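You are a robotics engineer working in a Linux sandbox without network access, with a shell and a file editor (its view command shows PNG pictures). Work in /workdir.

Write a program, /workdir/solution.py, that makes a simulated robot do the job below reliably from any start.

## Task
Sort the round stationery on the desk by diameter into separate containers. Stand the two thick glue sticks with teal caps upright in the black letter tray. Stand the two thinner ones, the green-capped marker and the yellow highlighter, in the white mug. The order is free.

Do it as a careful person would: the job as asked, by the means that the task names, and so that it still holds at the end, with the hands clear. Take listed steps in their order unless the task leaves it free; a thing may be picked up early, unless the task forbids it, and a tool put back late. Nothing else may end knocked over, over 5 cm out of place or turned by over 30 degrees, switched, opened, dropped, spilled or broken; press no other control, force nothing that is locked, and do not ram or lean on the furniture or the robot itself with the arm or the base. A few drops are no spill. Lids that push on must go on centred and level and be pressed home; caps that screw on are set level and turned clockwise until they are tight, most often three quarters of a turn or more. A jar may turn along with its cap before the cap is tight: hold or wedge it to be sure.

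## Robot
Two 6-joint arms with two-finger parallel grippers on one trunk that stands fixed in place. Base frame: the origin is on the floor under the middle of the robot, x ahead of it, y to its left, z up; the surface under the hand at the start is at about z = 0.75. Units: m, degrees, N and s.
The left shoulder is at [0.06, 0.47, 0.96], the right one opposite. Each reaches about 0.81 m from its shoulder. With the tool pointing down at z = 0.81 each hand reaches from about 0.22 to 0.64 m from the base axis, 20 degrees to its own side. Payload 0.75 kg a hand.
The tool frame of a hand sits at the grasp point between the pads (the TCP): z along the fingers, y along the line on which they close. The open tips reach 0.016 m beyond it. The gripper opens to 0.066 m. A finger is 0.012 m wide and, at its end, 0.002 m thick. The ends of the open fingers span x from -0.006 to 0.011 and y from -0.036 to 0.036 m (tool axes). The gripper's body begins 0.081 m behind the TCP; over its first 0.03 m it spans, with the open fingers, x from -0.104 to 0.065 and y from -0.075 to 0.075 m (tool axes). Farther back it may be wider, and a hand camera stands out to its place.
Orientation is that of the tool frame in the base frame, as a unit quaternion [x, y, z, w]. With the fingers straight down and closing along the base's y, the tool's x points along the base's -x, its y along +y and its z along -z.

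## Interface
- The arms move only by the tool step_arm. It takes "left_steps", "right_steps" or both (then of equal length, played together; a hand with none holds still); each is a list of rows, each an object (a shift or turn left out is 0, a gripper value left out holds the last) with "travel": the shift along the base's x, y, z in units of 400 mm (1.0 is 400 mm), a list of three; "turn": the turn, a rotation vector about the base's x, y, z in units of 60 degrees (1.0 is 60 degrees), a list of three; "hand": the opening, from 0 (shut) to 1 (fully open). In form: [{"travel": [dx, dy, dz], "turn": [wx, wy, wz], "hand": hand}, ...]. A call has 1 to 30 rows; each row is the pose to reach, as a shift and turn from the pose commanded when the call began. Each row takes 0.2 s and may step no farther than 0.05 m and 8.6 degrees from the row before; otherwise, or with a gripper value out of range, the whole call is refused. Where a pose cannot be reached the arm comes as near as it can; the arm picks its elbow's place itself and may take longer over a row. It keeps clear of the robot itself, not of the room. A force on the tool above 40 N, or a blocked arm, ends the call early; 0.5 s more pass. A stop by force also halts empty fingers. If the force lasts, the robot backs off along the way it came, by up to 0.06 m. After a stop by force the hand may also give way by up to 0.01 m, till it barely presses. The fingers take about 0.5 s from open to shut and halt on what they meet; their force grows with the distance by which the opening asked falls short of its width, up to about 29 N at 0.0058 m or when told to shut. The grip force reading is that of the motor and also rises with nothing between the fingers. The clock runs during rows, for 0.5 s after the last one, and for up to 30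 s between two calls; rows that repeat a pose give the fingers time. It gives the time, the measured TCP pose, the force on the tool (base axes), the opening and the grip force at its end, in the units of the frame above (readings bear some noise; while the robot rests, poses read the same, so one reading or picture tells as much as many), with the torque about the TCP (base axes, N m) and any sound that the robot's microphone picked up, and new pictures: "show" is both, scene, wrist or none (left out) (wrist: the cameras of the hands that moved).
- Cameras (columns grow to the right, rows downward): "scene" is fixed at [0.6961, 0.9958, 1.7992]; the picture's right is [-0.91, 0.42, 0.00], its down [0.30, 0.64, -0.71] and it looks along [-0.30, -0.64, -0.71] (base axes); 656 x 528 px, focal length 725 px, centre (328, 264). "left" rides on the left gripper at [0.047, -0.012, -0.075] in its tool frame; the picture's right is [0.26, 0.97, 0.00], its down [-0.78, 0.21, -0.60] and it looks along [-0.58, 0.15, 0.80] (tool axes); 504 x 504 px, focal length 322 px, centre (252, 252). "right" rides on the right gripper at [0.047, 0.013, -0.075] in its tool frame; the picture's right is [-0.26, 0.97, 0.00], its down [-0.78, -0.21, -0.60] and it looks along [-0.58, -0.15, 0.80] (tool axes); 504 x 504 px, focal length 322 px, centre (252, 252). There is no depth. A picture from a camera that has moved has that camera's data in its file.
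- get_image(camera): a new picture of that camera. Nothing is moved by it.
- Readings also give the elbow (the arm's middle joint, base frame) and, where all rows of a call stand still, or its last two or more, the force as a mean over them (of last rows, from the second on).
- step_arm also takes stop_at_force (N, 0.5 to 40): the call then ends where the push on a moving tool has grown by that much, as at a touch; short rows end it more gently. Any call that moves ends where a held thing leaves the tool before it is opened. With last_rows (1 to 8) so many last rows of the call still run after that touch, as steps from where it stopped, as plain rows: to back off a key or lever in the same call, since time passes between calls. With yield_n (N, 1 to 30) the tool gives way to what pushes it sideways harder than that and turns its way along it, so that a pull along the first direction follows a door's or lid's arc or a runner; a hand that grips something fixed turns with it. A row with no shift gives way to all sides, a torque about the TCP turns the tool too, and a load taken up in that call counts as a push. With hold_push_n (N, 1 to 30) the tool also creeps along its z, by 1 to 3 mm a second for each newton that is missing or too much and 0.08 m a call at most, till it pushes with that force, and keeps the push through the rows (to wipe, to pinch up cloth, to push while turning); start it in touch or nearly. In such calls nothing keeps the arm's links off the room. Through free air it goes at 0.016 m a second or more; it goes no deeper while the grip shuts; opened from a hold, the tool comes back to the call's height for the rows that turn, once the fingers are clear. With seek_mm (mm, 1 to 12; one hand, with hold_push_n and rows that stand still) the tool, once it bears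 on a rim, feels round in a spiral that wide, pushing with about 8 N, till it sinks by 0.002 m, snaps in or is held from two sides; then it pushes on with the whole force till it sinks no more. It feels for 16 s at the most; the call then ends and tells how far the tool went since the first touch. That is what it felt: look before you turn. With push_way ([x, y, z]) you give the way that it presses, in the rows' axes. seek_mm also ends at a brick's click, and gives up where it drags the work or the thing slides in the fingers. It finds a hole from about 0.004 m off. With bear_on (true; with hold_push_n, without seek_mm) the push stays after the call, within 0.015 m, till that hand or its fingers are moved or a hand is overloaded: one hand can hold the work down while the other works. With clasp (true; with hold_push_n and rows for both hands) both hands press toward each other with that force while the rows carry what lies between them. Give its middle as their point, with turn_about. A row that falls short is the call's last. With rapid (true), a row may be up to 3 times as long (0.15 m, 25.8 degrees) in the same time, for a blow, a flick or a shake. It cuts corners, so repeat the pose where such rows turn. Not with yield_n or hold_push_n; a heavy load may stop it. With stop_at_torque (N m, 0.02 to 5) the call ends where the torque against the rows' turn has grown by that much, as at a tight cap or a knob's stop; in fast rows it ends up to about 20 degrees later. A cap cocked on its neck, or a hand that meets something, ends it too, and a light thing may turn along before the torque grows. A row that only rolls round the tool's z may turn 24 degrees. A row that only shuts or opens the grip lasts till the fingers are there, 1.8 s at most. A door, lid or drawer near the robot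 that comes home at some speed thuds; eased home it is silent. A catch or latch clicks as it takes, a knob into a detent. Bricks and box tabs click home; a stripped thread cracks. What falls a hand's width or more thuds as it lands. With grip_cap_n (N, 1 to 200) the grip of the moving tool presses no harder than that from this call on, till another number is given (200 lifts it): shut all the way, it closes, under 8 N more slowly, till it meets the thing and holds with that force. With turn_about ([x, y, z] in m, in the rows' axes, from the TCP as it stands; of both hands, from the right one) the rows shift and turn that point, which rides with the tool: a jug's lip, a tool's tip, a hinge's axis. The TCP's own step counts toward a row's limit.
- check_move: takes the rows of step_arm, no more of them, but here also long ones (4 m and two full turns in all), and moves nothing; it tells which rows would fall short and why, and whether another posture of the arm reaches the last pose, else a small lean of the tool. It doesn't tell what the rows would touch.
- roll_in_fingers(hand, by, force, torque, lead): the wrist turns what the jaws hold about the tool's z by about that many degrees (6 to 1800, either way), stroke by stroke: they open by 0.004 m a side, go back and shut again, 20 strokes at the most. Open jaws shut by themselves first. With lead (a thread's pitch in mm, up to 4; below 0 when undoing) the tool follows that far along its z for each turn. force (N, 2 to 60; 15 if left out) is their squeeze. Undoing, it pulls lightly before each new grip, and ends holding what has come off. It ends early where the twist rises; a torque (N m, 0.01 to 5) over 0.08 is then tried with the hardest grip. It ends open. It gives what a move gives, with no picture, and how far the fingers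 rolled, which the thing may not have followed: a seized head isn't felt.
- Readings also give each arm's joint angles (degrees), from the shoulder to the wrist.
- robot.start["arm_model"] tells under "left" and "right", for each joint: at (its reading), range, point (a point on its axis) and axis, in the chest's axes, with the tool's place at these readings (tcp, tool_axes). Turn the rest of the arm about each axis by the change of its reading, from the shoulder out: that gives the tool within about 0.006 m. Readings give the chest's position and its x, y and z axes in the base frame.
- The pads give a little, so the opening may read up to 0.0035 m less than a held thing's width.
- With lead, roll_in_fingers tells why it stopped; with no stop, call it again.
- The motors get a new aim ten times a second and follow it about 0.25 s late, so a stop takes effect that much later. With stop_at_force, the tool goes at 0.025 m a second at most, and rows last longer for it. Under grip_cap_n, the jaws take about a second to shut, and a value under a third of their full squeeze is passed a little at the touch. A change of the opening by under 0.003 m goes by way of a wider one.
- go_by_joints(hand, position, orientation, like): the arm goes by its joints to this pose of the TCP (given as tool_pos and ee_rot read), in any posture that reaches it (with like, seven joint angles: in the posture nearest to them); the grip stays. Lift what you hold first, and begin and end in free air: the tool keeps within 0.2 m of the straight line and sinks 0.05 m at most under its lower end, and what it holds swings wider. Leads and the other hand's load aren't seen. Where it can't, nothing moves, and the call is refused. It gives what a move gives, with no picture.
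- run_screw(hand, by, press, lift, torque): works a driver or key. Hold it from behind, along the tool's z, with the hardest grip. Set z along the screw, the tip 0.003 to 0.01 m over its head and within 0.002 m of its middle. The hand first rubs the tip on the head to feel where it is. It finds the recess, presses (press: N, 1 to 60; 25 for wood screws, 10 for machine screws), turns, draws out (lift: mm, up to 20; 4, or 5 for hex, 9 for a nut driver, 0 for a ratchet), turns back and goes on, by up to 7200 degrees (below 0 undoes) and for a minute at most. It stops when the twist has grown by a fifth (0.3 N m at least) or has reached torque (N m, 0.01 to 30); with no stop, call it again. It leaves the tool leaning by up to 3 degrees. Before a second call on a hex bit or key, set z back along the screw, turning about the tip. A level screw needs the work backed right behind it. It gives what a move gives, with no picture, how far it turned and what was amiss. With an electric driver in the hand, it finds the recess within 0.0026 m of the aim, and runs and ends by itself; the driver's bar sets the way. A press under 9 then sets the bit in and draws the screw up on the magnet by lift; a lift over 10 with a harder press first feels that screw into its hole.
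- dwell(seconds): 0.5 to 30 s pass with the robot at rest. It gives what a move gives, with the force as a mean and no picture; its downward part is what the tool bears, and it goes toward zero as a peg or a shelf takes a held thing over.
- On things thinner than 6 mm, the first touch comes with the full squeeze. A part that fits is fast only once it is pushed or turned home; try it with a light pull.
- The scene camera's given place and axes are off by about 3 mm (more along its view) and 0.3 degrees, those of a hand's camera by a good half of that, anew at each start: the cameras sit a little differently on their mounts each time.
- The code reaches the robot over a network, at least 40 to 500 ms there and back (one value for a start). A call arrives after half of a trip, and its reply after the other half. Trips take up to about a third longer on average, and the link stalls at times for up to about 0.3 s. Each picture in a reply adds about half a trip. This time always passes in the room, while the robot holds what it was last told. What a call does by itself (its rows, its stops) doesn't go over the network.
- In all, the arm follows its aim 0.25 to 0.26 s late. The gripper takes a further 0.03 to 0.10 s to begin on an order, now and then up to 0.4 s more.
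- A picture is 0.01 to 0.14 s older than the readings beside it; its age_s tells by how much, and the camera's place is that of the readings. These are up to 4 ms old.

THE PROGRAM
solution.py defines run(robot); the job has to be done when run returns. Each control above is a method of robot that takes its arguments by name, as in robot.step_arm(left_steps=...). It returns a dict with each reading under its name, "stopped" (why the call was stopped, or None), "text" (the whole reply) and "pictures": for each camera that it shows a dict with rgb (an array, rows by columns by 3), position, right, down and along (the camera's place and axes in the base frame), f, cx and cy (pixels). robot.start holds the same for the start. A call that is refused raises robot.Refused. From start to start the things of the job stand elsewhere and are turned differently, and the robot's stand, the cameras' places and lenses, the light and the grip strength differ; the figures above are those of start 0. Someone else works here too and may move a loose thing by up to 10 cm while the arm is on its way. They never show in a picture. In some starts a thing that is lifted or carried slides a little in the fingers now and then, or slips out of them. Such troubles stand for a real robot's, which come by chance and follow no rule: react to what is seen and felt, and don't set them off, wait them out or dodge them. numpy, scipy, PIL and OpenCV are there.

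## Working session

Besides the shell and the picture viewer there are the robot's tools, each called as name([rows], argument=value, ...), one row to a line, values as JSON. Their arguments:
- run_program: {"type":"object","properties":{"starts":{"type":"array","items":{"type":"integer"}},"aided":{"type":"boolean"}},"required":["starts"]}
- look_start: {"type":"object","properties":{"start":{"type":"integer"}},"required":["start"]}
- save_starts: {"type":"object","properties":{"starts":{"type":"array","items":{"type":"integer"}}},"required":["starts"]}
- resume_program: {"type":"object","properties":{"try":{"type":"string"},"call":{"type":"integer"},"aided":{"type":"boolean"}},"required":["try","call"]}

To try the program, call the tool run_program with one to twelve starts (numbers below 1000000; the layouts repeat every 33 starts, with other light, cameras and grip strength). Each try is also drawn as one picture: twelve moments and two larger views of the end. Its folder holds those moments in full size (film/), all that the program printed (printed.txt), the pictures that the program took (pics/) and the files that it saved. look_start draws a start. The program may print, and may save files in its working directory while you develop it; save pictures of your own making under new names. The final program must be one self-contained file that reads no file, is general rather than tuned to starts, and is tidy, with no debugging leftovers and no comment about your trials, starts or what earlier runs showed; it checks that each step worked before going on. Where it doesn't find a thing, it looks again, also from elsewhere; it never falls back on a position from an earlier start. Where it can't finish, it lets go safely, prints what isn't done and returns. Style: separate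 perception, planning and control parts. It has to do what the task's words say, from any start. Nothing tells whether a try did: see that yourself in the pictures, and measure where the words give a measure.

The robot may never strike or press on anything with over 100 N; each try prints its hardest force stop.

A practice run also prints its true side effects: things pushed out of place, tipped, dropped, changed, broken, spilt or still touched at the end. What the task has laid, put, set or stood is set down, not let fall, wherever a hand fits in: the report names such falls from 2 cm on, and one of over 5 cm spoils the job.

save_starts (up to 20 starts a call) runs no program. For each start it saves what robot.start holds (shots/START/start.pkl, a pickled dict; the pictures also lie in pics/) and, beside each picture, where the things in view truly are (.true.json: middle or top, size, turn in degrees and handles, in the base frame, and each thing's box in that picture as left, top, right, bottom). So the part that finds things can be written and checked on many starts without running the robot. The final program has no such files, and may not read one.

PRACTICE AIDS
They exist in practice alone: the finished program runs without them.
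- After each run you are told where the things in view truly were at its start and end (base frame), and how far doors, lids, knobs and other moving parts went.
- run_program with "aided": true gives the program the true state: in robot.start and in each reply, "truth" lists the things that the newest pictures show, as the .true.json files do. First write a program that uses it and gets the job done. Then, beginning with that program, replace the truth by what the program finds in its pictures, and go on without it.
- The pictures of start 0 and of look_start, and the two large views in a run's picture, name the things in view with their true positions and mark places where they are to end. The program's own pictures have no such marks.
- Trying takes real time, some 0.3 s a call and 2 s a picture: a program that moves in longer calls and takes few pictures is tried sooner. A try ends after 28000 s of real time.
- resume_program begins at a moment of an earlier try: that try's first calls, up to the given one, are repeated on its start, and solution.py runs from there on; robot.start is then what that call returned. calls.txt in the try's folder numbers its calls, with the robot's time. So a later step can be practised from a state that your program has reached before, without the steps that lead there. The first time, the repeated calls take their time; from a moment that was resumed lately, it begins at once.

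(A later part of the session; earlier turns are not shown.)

run_program(starts=[100,101,102,103,104,105,106,107,108,109,110,111])

```text
start 100: the program ran to its end; ended at 264 s after 111 calls; force stops 0; side effects: none; picture: runs/017_start100/film.png
truly, at the start (base frame, m): glue stick middle [0.44, -0.004, 0.798], turned 168.0 degrees; tray top [0.417, 0.328, 0.754], turned -90.0 degrees; glue stick middle [0.42, 0.078, 0.798], turned -20.0 degrees; marker pen middle [0.325, -0.175, 0.759], turned 83.0 degrees; mug middle [0.493, -0.11, 0.797], turned 132.0 degrees; highlighter middle [0.508, -0.303, 0.758], turned 84.0 degrees; letter tray middle [0.417, 0.328, 0.782], turned -90.0 degrees; right monitor power key middle [0.599, -0.217, 0.866], slid to -0.0 (shut 0.0, open 0.002); right monitor brighter key middle [0.625, -0.218, 0.867], slid to -0.0 (shut 0.0, open 0.002)
truly, at the end (base frame, m): glue stick middle [0.419, 0.326, 0.802], turned 138.0 degrees; tray top [0.417, 0.328, 0.754], turned -90.0 degrees; glue stick middle [0.488, 0.356, 0.802], turned -48.0 degrees; marker pen middle [0.483, -0.127, 0.824], turned 164.0 degrees; mug middle [0.493, -0.11, 0.797], turned 132.0 degrees; highlighter middle [0.515, -0.131, 0.815], turned 120.0 degrees; right monitor power key middle [0.599, -0.217, 0.866], slid to -0.0 (shut 0.0, open 0.002); letter tray middle [0.417, 0.328, 0.782], turned -90.0 degrees
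truly, parts that move: right monitor power key slides from 0 (shut) to 2 (open) mm: -0 at the start, -0 to -0 on the way, -0 at the end; right monitor brighter key slides from 0 (shut) to 2 (open) mm: -0 at the start, -0 to -0 on the way, -0 at the end; right monitor dimmer key slides from 0 (shut) to 2 (open) mm: -0 at the start, -0 to -0 on the way, -0 at the end; right monitor screen turns from 0 (shut) to 12 (open) degrees: 1.6 at the start, 1.6 to 1.6 on the way, 1.6 at the end; stapler arm turns from 0 (shut) to 9 (open) degrees: -0 at the start, -0 to -0 on the way, -0 at the end; right mouse left button slides from 0 (shut) to 1 (open) mm: -0 at the start, -0 to -0 on the way, -0 at the end; right mouse right button slides from 0 (shut) to 1 (open) mm: -0 at the start, -0 to -0 on the way, -0 at the end
Done: the glue sticks stand in the letter tray and the pens in the mug.

start 101: the program ran to its end; ended at 292 s after 119 calls; force stops 1, the hardest at 40 N; side effects: none; picture: runs/017_start101/film.png
truly, at the start (base frame, m): glue stick middle [0.3, 0.028, 0.798], turned -166.0 degrees; tray top [0.344, 0.312, 0.754], turned -9.0 degrees; glue stick middle [0.41, 0.002, 0.798], turned -115.0 degrees; marker pen middle [0.251, -0.028, 0.759], turned 99.0 degrees; mug middle [0.302, -0.177, 0.797], turned -100.0 degrees; highlighter middle [0.249, -0.342, 0.758], turned -106.0 degrees; right monitor power key middle [0.549, -0.217, 0.866], slid to -0.0 (shut 0.0, open 0.002); right monitor brighter key middle [0.575, -0.218, 0.867], slid to -0.0 (shut 0.0, open 0.002); right monitor dimmer key middle [0.597, -0.219, 0.868], slid to -0.0 (shut 0.0, open 0.002); letter tray middle [0.344, 0.312, 0.782], turned -9.0 degrees
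truly, at the end (base frame, m): glue stick middle [0.347, 0.312, 0.802], turned -106.0 degrees; tray top [0.345, 0.311, 0.754], turned -9.0 degrees; glue stick middle [0.307, 0.244, 0.802], turned -71.0 degrees; marker pen middle [0.325, -0.165, 0.824], turned 139.0 degrees; mug middle [0.302, -0.177, 0.797], turned -100.0 degrees; highlighter middle [0.3, -0.146, 0.815], turned -99.0 degrees; right monitor power key middle [0.549, -0.217, 0.866], slid to -0.0 (shut 0.0, open 0.002); right monitor brighter key middle [0.575, -0.218, 0.867], slid to -0.0 (shut 0.0, open 0.002); letter tray middle [0.345, 0.311, 0.782], turned -9.0 degrees; right monitor dimmer key middle [0.597, -0.219, 0.868], slid to -0.0 (shut 0.0, open 0.002)
truly, parts that move: right monitor power key slides from 0 (shut) to 2 (open) mm: -0 at the start, -0 to -0 on the way, -0 at the end; right monitor brighter key slides from 0 (shut) to 2 (open) mm: -0 at the start, -0 to -0 on the way, -0 at the end; right monitor dimmer key slides from 0 (shut) to 2 (open) mm: -0 at the start, -0 to -0 on the way, -0 at the end; right monitor screen turns from 0 (shut) to 12 (open) degrees: 1.6 at the start, 1.6 to 1.6 on the way, 1.6 at the end
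Done: the glue sticks stand in the letter tray and the pens in the mug.

start 102: the program ran to its end; ended at 251 s after 109 calls; force stops 0; side effects: none; picture: runs/017_start102/film.png
truly, at the start (base frame, m): glue stick middle [0.38, 0.075, 0.798], turned 164.0 degrees; tray top [0.409, 0.42, 0.754], turned 95.0 degrees; glue stick middle [0.451, -0.015, 0.798], turned 43.0 degrees; marker pen middle [0.336, -0.073, 0.759], turned 144.0 degrees; mug middle [0.503, -0.163, 0.797], turned -148.0 degrees; highlighter middle [0.478, -0.375, 0.758], turned 86.0 degrees; right monitor power key middle [0.599, -0.217, 0.866], slid to -0.0 (shut 0.0, open 0.002); right monitor brighter key middle [0.625, -0.218, 0.867], slid to -0.0 (shut 0.0, open 0.002); right monitor dimmer key middle [0.647, -0.219, 0.868], slid to -0.0 (shut 0.0, open 0.002); right monitor cord middle [0.647, -0.441, 0.796]
truly, at the end (base frame, m): glue stick middle [0.343, 0.383, 0.802], turned -167.0 degrees; tray top [0.409, 0.42, 0.754], turned 95.0 degrees; glue stick middle [0.41, 0.421, 0.802], turned 133.0 degrees; marker pen middle [0.499, -0.153, 0.823], turned 156.0 degrees; mug middle [0.503, -0.163, 0.797], turned -148.0 degrees; highlighter middle [0.529, -0.158, 0.814], turned -66.0 degrees; right monitor power key middle [0.599, -0.217, 0.866], slid to -0.0 (shut 0.0, open 0.002); letter tray middle [0.409, 0.42, 0.782], turned 95.0 degrees
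truly, parts that move: right monitor power key slides from 0 (shut) to 2 (open) mm: -0 at the start, -0 to -0 on the way, -0 at the end; right monitor brighter key slides from 0 (shut) to 2 (open) mm: -0 at the start, -0 to -0 on the way, -0 at the end; right monitor dimmer key slides from 0 (shut) to 2 (open) mm: -0 at the start, -0 to -0 on the way, -0 at the end; right monitor screen turns from 0 (shut) to 12 (open) degrees: 1.6 at the start, 1.6 to 1.6 on the way, 1.6 at the end; folder cover turns from 0 (shut) to 180 (open) degrees: 180 at the start, 180 to 180 on the way, 180 at the end; right monitor tilt joint turns from -5 (shut) to 22 (open) degrees: 0 at the start, 0 to 0 on the way, 0 at the end; right monitor height slide slides from 0 (shut) to 100 (open) mm: 46.7 at the start, 46.7 to 46.7 on the way, 46.7 at the end; right mouse left button slides from 0 (shut) to 1 (open) mm: -0 at the start, -0 to -0 on the way, -0 at the end
Done: the glue sticks stand in the letter tray and the pens in the mug.

start 103: the program ran to its end; ended at 237 s after 110 calls; force stops 0; side effects: none; picture: runs/017_start103/film.png
truly, at the start (base frame, m): glue stick middle [0.489, 0.028, 0.798], turned 100.0 degrees; tray top [0.478, 0.289, 0.754], turned 10.0 degrees; glue stick middle [0.534, 0.017, 0.798], turned 127.0 degrees; marker pen middle [0.378, -0.018, 0.759], turned -37.0 degrees; mug middle [0.561, -0.238, 0.797], turned -51.0 degrees; highlighter middle [0.431, -0.292, 0.758], turned -87.0 degrees; letter tray middle [0.478, 0.289, 0.782], turned 10.0 degrees; right monitor power key middle [0.649, -0.217, 0.866], slid to -0.0 (shut 0.0, open 0.002); right monitor brighter key middle [0.675, -0.218, 0.867], slid to -0.0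 (shut 0.0, open 0.002)
truly, at the end (base frame, m): glue stick middle [0.52, 0.224, 0.802], turned 145.0 degrees; tray top [0.478, 0.289, 0.754], turned 10.0 degrees; glue stick middle [0.477, 0.289, 0.802], turned -143.0 degrees; marker pen middle [0.561, -0.209, 0.823], turned 1.0 degrees; mug middle [0.561, -0.238, 0.797], turned -51.0 degrees; highlighter middle [0.562, -0.227, 0.815], turned 10.0 degrees
truly, parts that move: right monitor power key slides from 0 (shut) to 2 (open) mm: -0 at the start, -0 to -0 on the way, -0 at the end; right monitor brighter key slides from 0 (shut) to 2 (open) mm: -0 at the start, -0 to -0 on the way, -0 at the end; right monitor dimmer key slides from 0 (shut) to 2 (open) mm: -0 at the start, -0 to -0 on the way, -0 at the end; right monitor screen turns from 0 (shut) to 12 (open) degrees: 1.6 at the start, 1.6 to 1.6 on the way, 1.6 at the end; right monitor tilt joint turns from -5 (shut) to 22 (open) degrees: 0 at the start, 0 to 0 on the way, 0 at the end; right mouse right button slides from 0 (shut) to 1 (open) mm: -0 at the start, -0 to -0 on the way, -0 at the end; right mouse left button slides from 0 (shut) to 1 (open) mm: -0 at the start, -0 to -0 on the way, -0 at the end
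Done: the glue sticks stand in the letter tray and the pens in the mug.

start 104: the program ran to its end; ended at 286 s after 105 calls; force stops 0; side effects: none; picture: runs/017_start104/film.png
truly, at the start (base frame, m): glue stick middle [0.322, 0.08, 0.798], turned -43.0 degrees; tray top [0.436, 0.368, 0.754], turned -80.0 degrees; glue stick middle [0.527, 0.004, 0.798], turned -132.0 degrees; marker pen middle [0.335, -0.159, 0.759], turned 122.0 degrees; mug middle [0.48, -0.235, 0.797], turned -100.0 degrees; highlighter middle [0.346, -0.372, 0.758], turned 52.0 degrees; right monitor power key middle [0.599, -0.217, 0.866], slid to -0.0 (shut 0.0, open 0.002); right monitor brighter key middle [0.625, -0.218, 0.867], slid to -0.0 (shut 0.0, open 0.002); right monitor dimmer key middle [0.647, -0.219, 0.868], slid to -0.0 (shut 0.0, open 0.002); letter tray middle [0.436, 0.368, 0.782], turned -80.0 degrees
truly, at the end (base frame, m): glue stick middle [0.376, 0.326, 0.802], turned 1.0 degrees; tray top [0.436, 0.368, 0.754], turned -80.0 degrees; glue stick middle [0.44, 0.371, 0.802], turned 154.0 degrees; marker pen middle [0.476, -0.235, 0.824], turned 94.0 degrees; mug middle [0.48, -0.235, 0.797], turned -100.0 degrees; highlighter middle [0.472, -0.211, 0.815], turned 168.0 degrees; right monitor power key middle [0.599, -0.217, 0.866], slid to -0.0 (shut 0.0, open 0.002)
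truly, parts that move: right monitor power key slides from 0 (shut) to 2 (open) mm: -0 at the start, -0 to -0 on the way, -0 at the end; right monitor brighter key slides from 0 (shut) to 2 (open) mm: -0 at the start, -0 to -0 on the way, -0 at the end; right monitor dimmer key slides from 0 (shut) to 2 (open) mm: -0 at the start, -0 to -0 on the way, -0 at the end; right monitor screen turns from 0 (shut) to 12 (open) degrees: 1.6 at the start, 1.6 to 1.6 on the way, 1.6 at the end; right monitor tilt joint turns from -5 (shut) to 22 (open) degrees: 0 at the start, 0 to 0 on the way, 0 at the end; right mouse right button slides from 0 (shut) to 1 (open) mm: -0 at the start, -0 to -0 on the way, -0 at the end; right mouse left button slides from 0 (shut) to 1 (open) mm: -0 at the start, -0 to -0 on the way, -0 at the end
Done: the glue sticks stand in the letter tray and the pens in the mug.

start 105: the program ran to its end; ended at 303 s after 141 calls; force stops 0; side effects: none; picture: runs/017_start105/film.png
truly, at the start (base frame, m): glue stick middle [0.3, 0.232, 0.798], turned -145.0 degrees; tray top [0.419, 0.505, 0.754], turned 1.0 degrees; glue stick middle [0.541, 0.215, 0.798], turned -88.0 degrees; marker pen middle [0.374, 0.092, 0.759], turned -6.0 degrees; mug middle [0.455, -0.059, 0.797], turned 164.0 degrees; highlighter middle [0.423, -0.23, 0.758], turned -19.0 degrees; right monitor power key middle [0.599, -0.167, 0.866], slid to -0.0 (shut 0.0, open 0.002); right monitor brighter key middle [0.625, -0.168, 0.867], slid to -0.0 (shut 0.0, open 0.002); right monitor dimmer key middle [0.647, -0.169, 0.868], slid to -0.0 (shut 0.0, open 0.002); letter tray middle [0.419, 0.505, 0.782], turned 1.0 degrees
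truly, at the end (base frame, m): glue stick middle [0.421, 0.505, 0.802], turned -96.0 degrees; tray top [0.419, 0.505, 0.754], turned 1.0 degrees; glue stick middle [0.39, 0.574, 0.802], turned -86.0 degrees; marker pen middle [0.488, -0.076, 0.824], turned -62.0 degrees; mug middle [0.455, -0.059, 0.797], turned 164.0 degrees; highlighter middle [0.47, -0.049, 0.816], turned 68.0 degrees; right monitor power key middle [0.599, -0.167, 0.866], slid to -0.0 (shut 0.0, open 0.002)
truly, parts that move: right monitor power key slides from 0 (shut) to 2 (open) mm: -0 at the start, -0 to -0 on the way, -0 at the end; right monitor brighter key slides from 0 (shut) to 2 (open) mm: -0 at the start, -0 to -0 on the way, -0 at the end; right monitor dimmer key slides from 0 (shut) to 2 (open) mm: -0 at the start, -0 to -0 on the way, -0 at the end; right monitor tilt joint turns from -5 (shut) to 22 (open) degrees: 0 at the start, 0 to 0 on the way, 0 at the end; right monitor screen turns from 0 (shut) to 12 (open) degrees: 1.6 at the start, 1.6 to 1.6 on the way, 1.6 at the end; right monitor height slide slides from 0 (shut) to 100 (open) mm: 46.7 at the start, 46.7 to 46.7 on the way, 46.7 at the end; right mouse left button slides from 0 (shut) to 1 (open) mm: -0 at the start, -0 to -0 on the way, -0 at the end; right mouse right button slides from 0 (shut) to 1 (open) mm: -0 at the start, -0 to -0 on the way, -0 at the end
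the left arm was stopped in row 8 (left hand): the held thing left the tool; the commanded pose is now the measured one
the marker slipped out of the hand
the left arm was stopped in row 14 (left hand): the held thing left the tool; the commanded pose is now the measured one
the marker slipped out of the hand
Done: the glue sticks stand in the letter tray and the pens in the mug.

start 106: the program ran to its end; ended at 402 s after 156 calls; force stops 1, the hardest at 40 N; side effects: none; picture: runs/017_start106/film.png
truly, at the start (base frame, m): glue stick middle [0.37, 0.114, 0.798], turned 120.0 degrees; tray top [0.453, 0.383, 0.754], turned 180.0 degrees; glue stick middle [0.547, -0.058, 0.798], turned 71.0 degrees; marker pen middle [0.384, -0.165, 0.759], turned -99.0 degrees; mug middle [0.53, 0.045, 0.797], turned 107.0 degrees; highlighter middle [0.338, -0.357, 0.758], turned -141.0 degrees; right monitor power key middle [0.599, -0.217, 0.866], slid to -0.0 (shut 0.0, open 0.002); right monitor brighter key middle [0.625, -0.218, 0.867], slid to -0.0 (shut 0.0, open 0.002); right monitor dimmer key middle [0.647, -0.219, 0.868], slid to -0.0 (shut 0.0, open 0.002); right monitor cord middle [0.647, -0.44, 0.796]; letter tray middle [0.453, 0.383, 0.782], turned 180.0 degrees
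truly, at the end (base frame, m): glue stick middle [0.482, 0.313, 0.802], turned -151.0 degrees; tray top [0.453, 0.383, 0.754], turned 180.0 degrees; glue stick middle [0.451, 0.384, 0.802], turned -165.0 degrees; marker pen middle [0.512, 0.028, 0.824], turned -137.0 degrees; mug middle [0.53, 0.045, 0.797], turned 107.0 degrees; highlighter middle [0.544, 0.037, 0.815], turned -114.0 degrees; right monitor power key middle [0.599, -0.217, 0.866], slid to -0.0 (shut 0.0, open 0.002)
truly, parts that move: right monitor power key slides from 0 (shut) to 2 (open) mm: -0 at the start, -0 to -0 on the way, -0 at the end; right monitor brighter key slides from 0 (shut) to 2 (open) mm: -0 at the start, -0 to -0 on the way, -0 at the end; right monitor dimmer key slides from 0 (shut) to 2 (open) mm: -0 at the start, -0 to -0 on the way, -0 at the end; right monitor screen turns from 0 (shut) to 12 (open) degrees: 1.6 at the start, 1.6 to 1.6 on the way, 1.6 at the end; folder cover turns from 0 (shut) to 180 (open) degrees: 180 at the start, 180 to 180 on the way, 180 at the end; right mouse right button slides from 0 (shut) to 1 (open) mm: -0 at the start, -0 to -0 on the way, -0 at the end
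Done: the glue sticks stand in the letter tray and the pens in the mug.

start 107: the program ran to its end; ended at 306 s after 127 calls; force stops 0; side effects: none; picture: runs/017_start107/film.png
truly, at the start (base frame, m): glue stick middle [0.523, 0.143, 0.798], turned 100.0 degrees; tray top [0.48, 0.414, 0.754], turned -104.0 degrees; glue stick middle [0.447, 0.166, 0.798], turned -124.0 degrees; marker pen middle [0.416, -0.147, 0.759], turned 81.0 degrees; mug middle [0.59, -0.098, 0.797], turned 92.0 degrees; highlighter middle [0.439, -0.32, 0.758], turned -131.0 degrees; right monitor power key middle [0.649, -0.167, 0.866], slid to -0.0 (shut 0.0, open 0.002); right monitor brighter key middle [0.675, -0.168, 0.867], slid to -0.0 (shut 0.0, open 0.002); right monitor dimmer key middle [0.697, -0.169, 0.868], slid to -0.0 (shut 0.0, open 0.002); letter tray middle [0.48, 0.414, 0.782], turned -104.0 degrees
truly, at the end (base frame, m): glue stick middle [0.404, 0.402, 0.802], turned 127.0 degrees; tray top [0.48, 0.414, 0.754], turned -104.0 degrees; glue stick middle [0.48, 0.413, 0.802], turned -79.0 degrees; marker pen middle [0.594, -0.098, 0.823], turned 41.0 degrees; mug middle [0.59, -0.098, 0.797], turned 92.0 degrees; highlighter middle [0.605, -0.117, 0.815], turned 34.0 degrees
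truly, parts that move: right monitor power key slides from 0 (shut) to 2 (open) mm: -0 at the start, -0 to -0 on the way, -0 at the end; right monitor brighter key slides from 0 (shut) to 2 (open) mm: -0 at the start, -0 to -0 on the way, -0 at the end; right monitor dimmer key slides from 0 (shut) to 2 (open) mm: -0 at the start, -0 to -0 on the way, -0 at the end; right monitor screen turns from 0 (shut) to 12 (open) degrees: 1.6 at the start, 1.6 to 1.6 on the way, 1.6 at the end; right mouse right button slides from 0 (shut) to 1 (open) mm: -0 at the start, -0 to -0 on the way, -0 at the end; right mouse left button slides from 0 (shut) to 1 (open) mm: -0 at the start, -0 to -0 on the way, -0 at the end; right mouse wheel turns from 0 (shut) to 360 (open) degrees: 0 at the start, 0 to 0 on the way, 0 at the end
the right arm was stopped in row 12 (right hand): the held thing left the tool; the commanded pose is now the measured one
the marker slipped out of the hand
Done: the glue sticks stand in the letter tray and the pens in the mug.

start 108: the program ran to its end; ended at 296 s after 122 calls; force stops 0; side effects: none; picture: runs/017_start108/film.png
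truly, at the start (base frame, m): glue stick middle [0.412, -0.06, 0.798], turned 82.0 degrees; tray top [0.44, 0.186, 0.754], turned -94.0 degrees; glue stick middle [0.474, -0.071, 0.798], turned -98.0 degrees; marker pen middle [0.328, -0.079, 0.759], turned 134.0 degrees; mug middle [0.466, -0.221, 0.797], turned 163.0 degrees; highlighter middle [0.429, -0.455, 0.758], turned 10.0 degrees; letter tray middle [0.44, 0.186, 0.782], turned -94.0 degrees; right monitor power key middle [0.599, -0.267, 0.866], slid to -0.0 (shut 0.0, open 0.002); right monitor brighter key middle [0.625, -0.268, 0.867], slid to -0.0 (shut 0.0, open 0.002); right monitor dimmer key middle [0.647, -0.269, 0.868], slid to -0.0 (shut 0.0, open 0.002)
truly, at the end (base frame, m): glue stick middle [0.368, 0.161, 0.802], turned 143.0 degrees; tray top [0.44, 0.186, 0.754], turned -94.0 degrees; glue stick middle [0.438, 0.187, 0.802], turned -141.0 degrees; marker pen middle [0.471, -0.243, 0.823], turned -69.0 degrees; mug middle [0.466, -0.221, 0.797], turned 163.0 degrees; highlighter middle [0.491, -0.238, 0.816], turned -77.0 degrees; right monitor power key middle [0.599, -0.267, 0.866], slid to -0.0 (shut 0.0, open 0.002)
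truly, parts that move: right monitor power key slides from 0 (shut) to 2 (open) mm: -0 at the start, -0 to -0 on the way, -0 at the end; right monitor brighter key slides from 0 (shut) to 2 (open) mm: -0 at the start, -0 to -0 on the way, -0 at the end; right monitor dimmer key slides from 0 (shut) to 2 (open) mm: -0 at the start, -0 to -0 on the way, -0 at the end; right monitor screen turns from 0 (shut) to 12 (open) degrees: 1.6 at the start, 1.6 to 1.6 on the way, 1.6 at the end; right mouse left button slides from 0 (shut) to 1 (open) mm: -0 at the start, -0 to -0 on the way, -0 at the end; right mouse wheel turns from 0 (shut) to 360 (open) degrees: 0 at the start, 0 to 0 on the way, 0 at the end; right mouse right button slides from 0 (shut) to 1 (open) mm: -0 at the start, -0 to -0 on the way, -0 at the end
the highlighter is not where it was
Done: the glue sticks stand in the letter tray and the pens in the mug.

start 109: the program ran to its end; ended at 260 s after 106 calls; force stops 0; side effects: none; picture: runs/017_start109/film.png
truly, at the start (base frame, m): glue stick middle [0.509, 0.022, 0.798], turned 91.0 degrees; tray top [0.483, 0.306, 0.754], turned 90.0 degrees; glue stick middle [0.578, -0.012, 0.798], turned -58.0 degrees; marker pen middle [0.408, -0.192, 0.759], turned -152.0 degrees; mug middle [0.549, -0.127, 0.797], turned -179.0 degrees; highlighter middle [0.487, -0.379, 0.758], turned 166.0 degrees; letter tray middle [0.483, 0.306, 0.782], turned 90.0 degrees; right monitor power key middle [0.649, -0.267, 0.866], slid to -0.0 (shut 0.0, open 0.002)
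truly, at the end (base frame, m): glue stick middle [0.482, 0.309, 0.802], turned 134.0 degrees; tray top [0.483, 0.306, 0.754], turned 90.0 degrees; glue stick middle [0.412, 0.338, 0.802], turned 17.0 degrees; marker pen middle [0.548, -0.133, 0.824], turned 30.0 degrees; mug middle [0.549, -0.127, 0.797], turned -179.0 degrees; highlighter middle [0.564, -0.113, 0.816], turned 120.0 degrees
truly, parts that move: right monitor power key slides from 0 (shut) to 2 (open) mm: -0 at the start, -0 to -0 on the way, -0 at the end; right monitor brighter key slides from 0 (shut) to 2 (open) mm: -0 at the start, -0 to -0 on the way, -0 at the end; right monitor dimmer key slides from 0 (shut) to 2 (open) mm: -0 at the start, -0 to -0 on the way, -0 at the end; right monitor screen turns from 0 (shut) to 12 (open) degrees: 1.6 at the start, 1.6 to 1.6 on the way, 1.6 at the end
Done: the glue sticks stand in the letter tray and the pens in the mug.

start 110: the program ran to its end; ended at 274 s after 119 calls; force stops 0; side effects: none; picture: runs/017_start110/film.png
truly, at the start (base frame, m): glue stick middle [0.392, 0.095, 0.798], turned 132.0 degrees; tray top [0.464, 0.385, 0.754], turned 3.0 degrees; glue stick middle [0.495, 0.041, 0.798], turned 178.0 degrees; marker pen middle [0.342, -0.104, 0.759], turned 170.0 degrees; mug middle [0.532, -0.073, 0.797], turned 123.0 degrees; highlighter middle [0.378, -0.237, 0.758], turned 4.0 degrees; letter tray middle [0.464, 0.385, 0.782], turned 3.0 degrees; right monitor power key middle [0.599, -0.167, 0.866], slid to -0.0 (shut 0.0, open 0.002); right monitor brighter key middle [0.625, -0.168, 0.867], slid to -0.0 (shut 0.0, open 0.002); right monitor dimmer key middle [0.647, -0.169, 0.868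], slid to -0.0 (shut 0.0, open 0.002)
truly, at the end (base frame, m): glue stick middle [0.463, 0.383, 0.802], turned 161.0 degrees; tray top [0.464, 0.385, 0.754], turned 3.0 degrees; glue stick middle [0.492, 0.456, 0.802], turned 142.0 degrees; marker pen middle [0.523, -0.079, 0.824], turned 179.0 degrees; mug middle [0.532, -0.073, 0.797], turned 123.0 degrees; highlighter middle [0.556, -0.086, 0.816], turned 35.0 degrees
truly, parts that move: right monitor power key slides from 0 (shut) to 2 (open) mm: -0 at the start, -0 to -0 on the way, -0 at the end; right monitor brighter key slides from 0 (shut) to 2 (open) mm: -0 at the start, -0 to -0 on the way, -0 at the end; right monitor dimmer key slides from 0 (shut) to 2 (open) mm: -0 at the start, -0 to -0 on the way, -0 at the end; right monitor screen turns from 0 (shut) to 12 (open) degrees: 1.6 at the start, 1.6 to 1.6 on the way, 1.6 at the end; right monitor tilt joint turns from -5 (shut) to 22 (open) degrees: 0 at the start, 0 to 0 on the way, 0 at the end; right monitor height slide slides from 0 (shut) to 100 (open) mm: 46.7 at the start, 46.7 to 46.7 on the way, 46.7 at the end; right mouse left button slides from 0 (shut) to 1 (open) mm: -0 at the start, -0 to -0 on the way, -0 at the end; right mouse right button slides from 0 (shut) to 1 (open) mm: -0 at the start, -0 to -0 on the way, -0 at the end
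the marker is not where it was
Done: the glue sticks stand in the letter tray and the pens in the mug.

start 111: the program ran to its end; ended at 257 s after 113 calls; force stops 0; side effects: none; picture: runs/017_start111/film.png
truly, at the start (base frame, m): glue stick middle [0.377, 0.022, 0.798], turned -17.0 degrees; tray top [0.498, 0.449, 0.755], turned -87.0 degrees; glue stick middle [0.489, 0.007, 0.798], turned 98.0 degrees; marker pen middle [0.434, -0.067, 0.759], turned -90.0 degrees; mug middle [0.586, -0.094, 0.797], turned -115.0 degrees; highlighter middle [0.508, -0.258, 0.758], turned -141.0 degrees; right monitor power key middle [0.649, -0.217, 0.866], slid to -0.0 (shut 0.0, open 0.002); right monitor brighter key middle [0.675, -0.218, 0.867], slid to -0.0 (shut 0.0, open 0.002); right monitor dimmer key middle [0.697, -0.219, 0.868], slid to -0.0 (shut 0.0, open 0.002)
truly, at the end (base frame, m): glue stick middle [0.428, 0.474, 0.803], turned 28.0 degrees; tray top [0.498, 0.449, 0.755], turned -87.0 degrees; glue stick middle [0.5, 0.448, 0.803], turned 113.0 degrees; marker pen middle [0.575, -0.082, 0.823], turned -149.0 degrees; mug middle [0.586, -0.094, 0.797], turned -115.0 degrees; highlighter middle [0.607, -0.072, 0.816], turned 58.0 degrees
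truly, parts that move: right monitor power key slides from 0 (shut) to 2 (open) mm: -0 at the start, -0 to -0 on the way, -0 at the end; right monitor brighter key slides from 0 (shut) to 2 (open) mm: -0 at the start, -0 to -0 on the way, -0 at the end; right monitor dimmer key slides from 0 (shut) to 2 (open) mm: -0 at the start, -0 to -0 on the way, -0 at the end; folder cover turns from 0 (shut) to 180 (open) degrees: 180 at the start, 180 to 180 on the way, 180 at the end; right monitor tilt joint turns from -5 (shut) to 22 (open) degrees: 0 at the start, 0 to 0 on the way, 0 at the end; right monitor screen turns from 0 (shut) to 12 (open) degrees: 1.6 at the start, 1.6 to 1.6 on the way, 1.6 at the end; right monitor height slide slides from 0 (shut) to 100 (open) mm: 46.7 at the start, 46.7 to 46.7 on the way, 46.7 at the end; right mouse wheel turns from 0 (shut) to 360 (open) degrees: 0 at the start, 0 to 0 on the way, 0 at the end
Done: the glue sticks stand in the letter tray and the pens in the mug.
```

```bash
cd /workdir && md5sum solution.py && ls runs | tail -30 && ls runs/017_start101 && grep -n -i "stop" runs/017_start101/calls.txt | head -20
```

```text
03a2553262637983aeb911e11da352ee  solution.py
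014_start18
014_start19
014_start20
014_start21
014_start22
014_start23
014_start24
014_start25
014_start26
014_start39
015_start27
015_start28
015_start29
015_start30
015_start31
015_start32
016_start0
016_start1
017_start100
017_start101
017_start102
017_start103
017_start104
017_start105
017_start106
017_start107
017_start108
017_start109
017_start110
017_start111
calls.txt
film
film.png
pics
printed.txt
solution.py
```

```bash
cd /workdir && cat src/6_control.py
```

```text
# ---------------------------------------------------------------- control

class Arm:
    """Moves one arm to true poses, making up for its joints' offsets, sag and friction."""

    FRICTION = np.radians([0.2, 1.05, 0.48, 0.22, 0.28, 0.25])
    SAG = np.radians([0, 0.2, 0.11, 0.7, 0.47, 0])

    def __init__(self, robot, world, side):
        self.robot, self.world, self.side, self.chain = robot, world, side, world.chains[side]
        self.resume(world.joints[side] + self.sag(world.joints[side]))

    def sag(self, joints):
        return self.SAG * self.chain.gravity(joints)

    def resume(self, aim):
        """Starts from this aim, and forgets how far the joints trail it."""
        self.aim, self.ways = aim, np.zeros(6)
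        self.middle = self.middle_in_air = np.zeros(6)

    def aims(self, postures):
        """The joint aims that take the arm through these true postures."""
        at, aims = self.world.joints[self.side], []
        for joints in np.asarray(postures) - self.world.offsets(self.side):
            moves = abs(joints - at) > 0.08 * DEG
            self.ways, at = np.where(moves, np.sign(joints - at), self.ways), np.where(moves, joints, at)
            aims.append(at + self.sag(at) + self.middle + self.ways * self.FRICTION)
        return aims

    def call(self, control, **arguments):
        try:
            reply = control(**arguments)
        except self.robot.Refused as refusal:
            raise Setback(f"a move was refused: {refusal}") from None
        self.world.read(reply)
        return reply

    def arrive(self, reply, aim):
        """Learns from where the joints came to rest."""
        joints = self.world.joints[self.side]
        if reply["stopped"]:
            self.resume(joints)
            raise Setback(f"the {self.side} arm was {reply['stopped']}")
        self.aim, self.middle = aim, aim - joints - self.sag(joints) - self.ways * self.FRICTION

    def travel(self, route):
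        """Goes through the postures of a route: in short rows with a load, else by the joints."""
        for goal in route:
            start = self.world.posture(self.side)
            if self.world.held(self.side):
                self.follow(np.linspace(start, goal, self.rows(start, goal) + 1)[1:])
            else:
                for posture in np.linspace(start, goal, self.legs(start, goal) + 1)[1:]:
                    self.swing(posture)
        self.middle_in_air = self.middle

    def swing(self, posture):
        self.middle = np.zeros(6)
        aim = self.aims([posture])[0]
        T = self.chain.tool(aim)
        self.arrive(self.call(
            self.robot.go_by_joints, hand=self.side, position=T[:3, 3].tolist(),
            orientation=Rotation.from_matrix(T[:3, :3]).as_quat().tolist(),
            like=np.insert(np.degrees(aim), 2, 0).tolist()), aim)

    def rows(self, start, goal):
        """How many rows a gentle swing takes."""
        tools = self.chain.tool(np.linspace(start, goal, 11))
        twists = np.array([twist_between(A, B) for A, B in zip(tools, tools[1:])])
        return 1 + int(max(10 * norm(twists[:, 3:], axis=1).max() / 0.02,
                           10 * norm(twists[:, :3], axis=1).max() / (4 * DEG), abs(goal - start).max() / (5 * DEG)))

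    def legs(self, start, goal):
        """Into how many legs a swing has to be cut so that none strays far from a straight line."""
        for count in range(1, 6):
            tips = self.chain.tool(np.linspace(start, goal, 8 * count + 1))[:, :3, 3]
            legs = [tips[8 * k:8 * k + 9] for k in range(count)]
            if all(leg[:, 2].min() > min(leg[0, 2], leg[-1, 2]) - 0.03
                   and norm(leg - np.linspace(leg[0], leg[-1], 9), axis=1).max() < 0.14 for leg in legs):
                break
        return count

    def follow(self, postures):
        for first in range(0, len(postures), 30):
            aims, rows = self.aims(postures[first:first + 30]), []
            for aim in aims:
                twist = twist_between(self.chain.tool(self.aim), self.chain.tool(aim))
                rows.append({"travel": (twist[3:] / 0.4).tolist(), "turn": (twist[:3] / (60 * DEG)).tolist()})
            self.arrive(self.call(self.robot.step_arm, **{self.side + "_steps": rows}), aims[-1])

    def glide(self, goal, pace, passes, may_touch=False):
        """Takes the tool straight to goal, by pace in each row; further passes correct what it misses by."""
        space = Space(self.world, self.side)
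        if not may_touch:
            self.middle = self.middle_in_air
        for _ in range(passes):
            posture = self.world.posture(self.side)
            twist = twist_between(space.tool(posture), goal)
            count = int(max(norm(twist[3:]) / pace, norm(twist[:3]) / (3 * DEG))) + 1
            line = space.line(posture, space.tool(posture), goal, count)
            if line is None:
                raise Setback(f"the {self.side} arm cannot go straight there")
            self.follow(line[1:])
            if not may_touch:
                self.middle_in_air = self.middle
            if self.is_at(goal):
                return

    def is_at(self, goal, tolerance=0.002):
        miss = twist_between(self.world.tool(self.side), goal)
        return max(norm(miss[3:]), 0.08 * norm(miss[:3])) < tolerance

    def set_opening(self, *openings):
        rows = [{"hand": float(np.clip(opening / FULL_OPENING, 0, 1))} for opening in openings + openings[-1:]]
        self.call(self.robot.step_arm, **{self.side + "_steps": rows})
```

```bash
cd /workdir && cat src/7_job.py
```

```text
# ---------------------------------------------------------------- the job

class Job:
    """Takes the rods to their containers one by one: the standing ones first, as they are in the way."""

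    ROUNDS = 40
    LEEWAY = 4 * MM     # by how much a move may cut into the margins where there is no other
    SEARCH_POINTS = [(0.42, -0.05), (0.40, -0.35), (0.42, 0.30), (0.60, 0.05), (0.30, 0.10), (0.55, -0.30)]

    def __init__(self, robot):
        self.robot, self.world = robot, World(robot.start)
        self.planner = Planner(self.world)
        self.arms = {side: Arm(robot, self.world, side) for side in SIDES}
        self.rods = [*self.world.sticks, self.world.highlighter, self.world.marker]
        self.attempts = {rod: 0 for rod in self.rods}
        self.vain_searches = {thing: 0 for thing in self.world.things}
        self.is_surveyed = False

    # Looking

    def look(self):
        self.world.observe(self.robot.step_arm(left_steps=[{}], right_steps=[{}], show="both"))

    def look_from_elsewhere(self, thing, hands, is_enough, views=3):
        """Takes a free hand's camera to other views of a thing, or over the desk, till is_enough() holds."""
        tried, points = [], [np.array([x, y, DESK + 0.04]) for x, y in self.SEARCH_POINTS]
        if thing.last_seen is not None:
            points.insert(0, thing.last_seen[:3, 3] + thing.shape.focus * UP)
        while not is_enough() and (points if thing.T is None else views):
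            if thing.T is None:
                point = points.pop(0)
            else:
                point, views = self.world.where(thing)[:3, 3] + thing.shape.focus * UP, views - 1
            for side in sorted(hands, key=lambda side: norm(self.world.chains[side].shoulder - point)):
                route, eye = self.planner.plan_view(side, point, tried)
                if route:
                    tried.append(eye)
                    self.arms[side].set_opening(FULL_OPENING)
                    self.arms[side].travel(route)
                    self.look()
                    break

    def make_sure_of(self, thing):
        """Sees to it that two cameras have placed the thing and that it is in sight now."""
        self.look_from_elsewhere(thing, SIDES, lambda: thing.is_settled and thing.witnesses)
        if thing.T is None:
            self.vain_searches[thing] += 1
            raise Setback(f"the {thing.name} is not to be seen")

    def survey(self):
        """Looks over the desk from close to the robot, till the monitor that stands in the arms' way is placed."""
        for step, posture in enumerate((Planner.LOOKOUT, *Planner.GLANCES)):
            for side in SIDES:
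                self.park(side, posture)
            self.world.lose(self.world.monitor)
            self.look()
            if step and self.world.monitor.T is not None:
                self.is_surveyed = True
                return
        raise Setback("the monitor is not to be seen")

    # Moving

    def check_load(self, side):
        """Raises a setback if the fingers have shut where a rod should be between them."""
        rod = self.world.held(side)
        if rod and self.world.openings[side] < rod.shape.radius:
            self.world.lose(rod)
            raise Setback(f"the {rod.name} slipped out of the hand")

    def withdraw(self, side, without=None):
        """Brings a hand, and what it holds, straight up above all loose things."""
        space, posture, opening = Space(self.world, side), self.world.posture(side), self.world.openings[side]
        tool = space.tool(posture)
        ways = space.ways_out(tool, opening, space.load(), True)
        rod = self.world.held(side)
        if rod and self.world.mug.T is not None and norm((self.world.where(rod) - self.world.mug.T)[:2, 3]) < 0.035:
            axis = self.world.where(rod)[:3, 2]
            if abs(axis[2]) > 0.8:
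                ways.insert(0, axis * ways[0][2] / axis[2])
        if ways[0][2] > 0.008:
            way = space.way_out(posture, tool, ways, opening, space.load(), without)[0]
            if way is None:
                raise Setback(f"the {side} hand has no way up")
            self.arms[side].glide(shifted(tool, way), 0.01, 1)

    def park(self, side, posture=Planner.LOOKOUT):
        """Takes an empty hand out of the way. Returns whether it had to move."""
        world = self.world
        if world.held(side) or abs(world.posture(side) - posture).max() < 6 * DEG:
            return False
        route = Space(world, side).route(world.posture(side), posture, FULL_OPENING, None, self.planner.rng)
        if not route:
            raise Setback(f"the {side} arm has no way back")
        self.arms[side].travel(route)
        self.arms[side].set_opening(FULL_OPENING)
        return True

    def approach(self, move):
        """Takes the hand in to the goal in stages, and checks before each that all is still as planned."""
        world, arm, rod, anchor = self.world, self.arms[move.side], move.rod, move.anchor
        planned, is_setting = anchor.T, bool(rod.hand)

        def has_moved():
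            if anchor.T is None:
                return True
            change = twist_between(planned, anchor.T)
            return norm(change[3:]) > 0.012 + 5 * anchor.shape.slack or norm(change[:3]) > 12 * DEG

        self.planner.shunned.append(move)
        arm.travel(move.route)
        near = unit(move.way_out) * min(0.025 if is_setting else 0.045, norm(move.way_out))
        for stage, short in enumerate((near, 0 * near, 0 * near)):
            self.look()
            self.check_load(move.side)
            if stage == 0 and anchor is not world.monitor:
                self.look_from_elsewhere(anchor, [other(move.side)], lambda: anchor.witnesses or has_moved(), 2)
            if has_moved():
                self.planner.shunned.pop()
                raise Setback(f"the {anchor.name} is not where it was")
            goal = anchor.T @ move.goal @ (inv(rod.T) if is_setting else np.eye(4))
            if stage == 2 and arm.is_at(goal, 0.003):
                break
            space, posture = Space(world, move.side, move.leeway), world.posture(move.side)
            for start, end in ((shifted(goal, short), goal), (space.tool(posture), shifted(goal, short))):
                line = space.line(posture, start, end)
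                if line is None or space.gap(line[1:], world.openings[move.side], space.load(), rod).min() < -0.003:
                    raise Setback(f"the way in with the {rod.name} is not free")
            if stage == 0:
                arm.glide(shifted(goal, short), 0.012, 3)
            else:
                arm.glide(goal, 0.005, 3 - stage, may_touch=True)

    def pick_up(self, move):
        """Grasps a rod and lifts it; the opening has to match the rod's width."""
        world, arm, rod = self.world, self.arms[move.side], move.rod
        self.park(other(move.side))
        arm.set_opening(move.opening)
        self.approach(move)
        width = 2 * rod.shape.radius
        arm.set_opening(width + 0.006, width, 0, 0)
        if abs(world.openings[move.side] - width + 0.002) > 0.004:
            arm.set_opening(move.opening)
            raise Setback(f"the fingers did not close on the {rod.name}")
        self.planner.shunned.clear()
        world.grasp(rod, move.side)
        self.look()
        self.withdraw(move.side)
        self.look()
        self.check_load(move.side)

    def set_down(self, side):
        """Sets what a hand holds into its container or, where that cannot be reached, on the desk."""
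        world, rod = self.world, self.world.held(side)
        home = world.home(rod)
        self.look_from_elsewhere(home, [other(side)], lambda: home.is_settled, 2)
        self.park(other(side))
        plans = (self.planner.plan_setting(side, into, leeway)
                 for into in [home] * (home.T is not None) + [None] for leeway in (0, self.LEEWAY))
        move = next(filter(None, plans), None)
        if not move:
            raise Setback(f"there is no way to set the {rod.name} down")
        self.approach(move)
        self.planner.shunned.clear()
        self.let_go(side, move.opening)
        self.look()

    def let_go(self, side, opening):
        """Opens the fingers gently and takes the hand up."""
        rod = self.world.held(side)
        self.world.release(rod)
        self.arms[side].set_opening(2 * rod.shape.radius, rod.shape.radius + opening / 2, opening)
        self.withdraw(side, rod)

    def recover(self):
        """After a setback: brings the hands clear and looks afresh."""
        for step in (self.check_load, self.withdraw):
            for side in SIDES:
                try:
                    step(side)
                except Setback as setback:
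                    print(setback)
        self.look()

    def give_up(self):
        """Lowers whatever is still held onto what lies under it, lets go and takes the hands away."""
        for side in SIDES:
            try:
                if self.world.held(side):
                    space = Space(self.world, side)
                    self.arms[side].glide(space.lowered(self.world.posture(side)), 0.008, 1, may_touch=True)
                    self.let_go(side, self.world.openings[side] + 0.015)
                self.park(side)
            except Setback as setback:
                print(setback)

    # Deciding

    def waiting(self):
        return [rod for rod in self.rods if not self.world.is_home(rod)]

    def fetch(self, rod):
        """Picks a rod up so that it can go into its container or, failing that, to a better place on the desk."""
        home = self.world.home(rod)
        self.attempts[rod] += 1
        self.make_sure_of(home)
        self.make_sure_of(rod)
        if home.T is None or self.world.is_home(rod):
            return
        choices = [(into, leeway) for leeway in (0, self.LEEWAY) for into in (home, None)]
        if self.attempts[rod] > 2:
            choices.sort(key=lambda choice: choice[0] is None)
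        move = next(filter(None, (self.planner.plan_grasp(rod, *choice) for choice in choices)), None)
        if not move:
            raise Setback(f"there is no way to grasp the {rod.name}")
        self.pick_up(move)

    def next_step(self):
        """Does the next thing that needs doing. Returns whether all is seen to be done, with the hands clear."""
        world = self.world
        if not self.is_surveyed:
            self.survey()
        for side in SIDES:
            if world.held(side):
                self.set_down(side)
                return False
        if not self.waiting() or any(thing.T is None for thing in world.things):
            if sum(self.park(side) for side in SIDES):
                self.look()
        for thing in world.things:
            if thing.T is None and self.vain_searches[thing] < 2:
                self.make_sure_of(thing)
        if self.waiting():
            self.fetch(min(self.waiting(), key=lambda rod: self.attempts[rod] // 3))
            return False
        for rod in self.rods:
            self.make_sure_of(rod)
        for side in SIDES:
            self.park(side)
        return not self.waiting()

    def sort(self):
        start = self.robot.start
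        self.world.observe({**start, "pictures": {"scene": start["pictures"]["scene"]}})
        self.world.lose(self.world.tray)    # one camera alone cannot tell its ends apart
        trouble = None
        for _ in range(self.ROUNDS):
            try:
                if trouble:
                    self.recover()
                if self.next_step():
                    print("Done: the glue sticks stand in the letter tray and the pens in the mug.")
                    return
                trouble = None
            except Setback as setback:
                if str(setback) != trouble:
                    print(setback)
                trouble = str(setback)
        self.give_up()
        undone = [f"standing the {rod.name} in the {self.world.home(rod).name}" for rod in self.waiting()]
        print("Not done:", ", ".join(undone) or "the last check of the result")


def run(robot):
    Job(robot).sort()
```

```bash
cd /workdir && cat runs/017_start101/printed.txt; echo ----; cat runs/017_start101/calls.txt | cut -c1-220 | head -150
```

```text
Done: the glue sticks stand in the letter tray and the pens in the mug.
----
1 8.8 s go_by_joints
2 10.0 s step_arm
3 11.6 s go_by_joints
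4 12.7 s step_arm
5 13.7 s step_arm
6 34.5 s go_by_joints
7 35.7 s step_arm
8 37.1 s go_by_joints
9 38.2 s step_arm
10 39.2 s step_arm
11 45.6 s go_by_joints
12 46.8 s step_arm
13 48.2 s step_arm
14 50.0 s go_by_joints
15 51.0 s step_arm
16 52.9 s step_arm
17 53.9 s step_arm
18 57.2 s step_arm
19 58.1 s step_arm
20 59.1 s step_arm
21 61.8 s step_arm
22 62.7 s step_arm
23 67.3 s step_arm
24 68.2 s step_arm
25 73.6 s step_arm
26 74.6 s step_arm
27 78.1 s step_arm
28 79.1 s step_arm
29 80.0 s step_arm
30 82.9 s step_arm
31 83.8 s step_arm
32 84.8 s step_arm
33 87.7 s step_arm
34 90.2 s step_arm
35 91.1 s step_arm
36 94.7 s step_arm
37 96.5 s go_by_joints
38 97.5 s step_arm
39 99.5 s step_arm
40 100.4 s step_arm
41 103.6 s step_arm
42 104.6 s step_arm
43 105.5 s step_arm
44 113.1 s step_arm
45 114.1 s step_arm
46 118.7 s step_arm
47 119.7 s step_arm
48 124.8 s step_arm
49 125.8 s step_arm
50 129.7 s step_arm
51 130.6 s step_arm
52 131.6 s step_arm
53 132.6 s step_arm
54 135.8 s step_arm
55 136.8 s step_arm
56 137.8 s step_arm
57 140.1 s step_arm
58 141.8 s step_arm
59 144.5 s step_arm
60 145.4 s step_arm
61 152.6 s go_by_joints
62 154.0 s step_arm
63 155.3 s step_arm
64 158.2 s go_by_joints
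65 159.2 s step_arm
66 162.3 s step_arm
67 163.2 s step_arm
68 166.6 s step_arm
69 167.6 s step_arm
70 169.8 s step_arm
71 171.3 s step_arm
72 176.0 s step_arm
73 176.9 s step_arm
74 182.4 s step_arm
75 185.9 s step_arm
76 186.9 s step_arm
77 191.3 s step_arm
78 192.2 s step_arm
79 195.4 s step_arm
80 196.4 s step_arm
81 199.2 s step_arm
82 203.0 s step_arm
83 203.9 s step_arm
84 209.3 s step_arm
85 210.7 s go_by_joints
86 212.5 s go_by_joints
87 213.5 s step_arm
88 217.6 s step_arm
89 218.6 s step_arm
90 222.2 s step_arm
91 223.2 s step_arm
92 226.0 s step_arm
93 227.0 s step_arm
94 232.7 s step_arm
95 233.6 s step_arm
96 240.5 s step_arm
97 244.1 s step_arm
98 245.0 s step_arm
99 249.4 s step_arm
100 250.3 s step_arm
101 253.8 s step_arm
102 254.8 s step_arm
103 258.4 s step_arm
104 261.8 s step_arm
105 262.8 s step_arm
106 266.4 s go_by_joints
107 267.8 s step_arm
108 268.7 s step_arm
109 271.1 s step_arm
110 272.4 s go_by_joints
111 273.3 s step_arm
112 276.9 s step_arm
113 279.7 s go_by_joints
114 280.7 s step_arm
115 283.4 s step_arm
116 285.1 s go_by_joints
117 286.0 s step_arm
118 290.2 s go_by_joints
119 291.4 s step_arm
```

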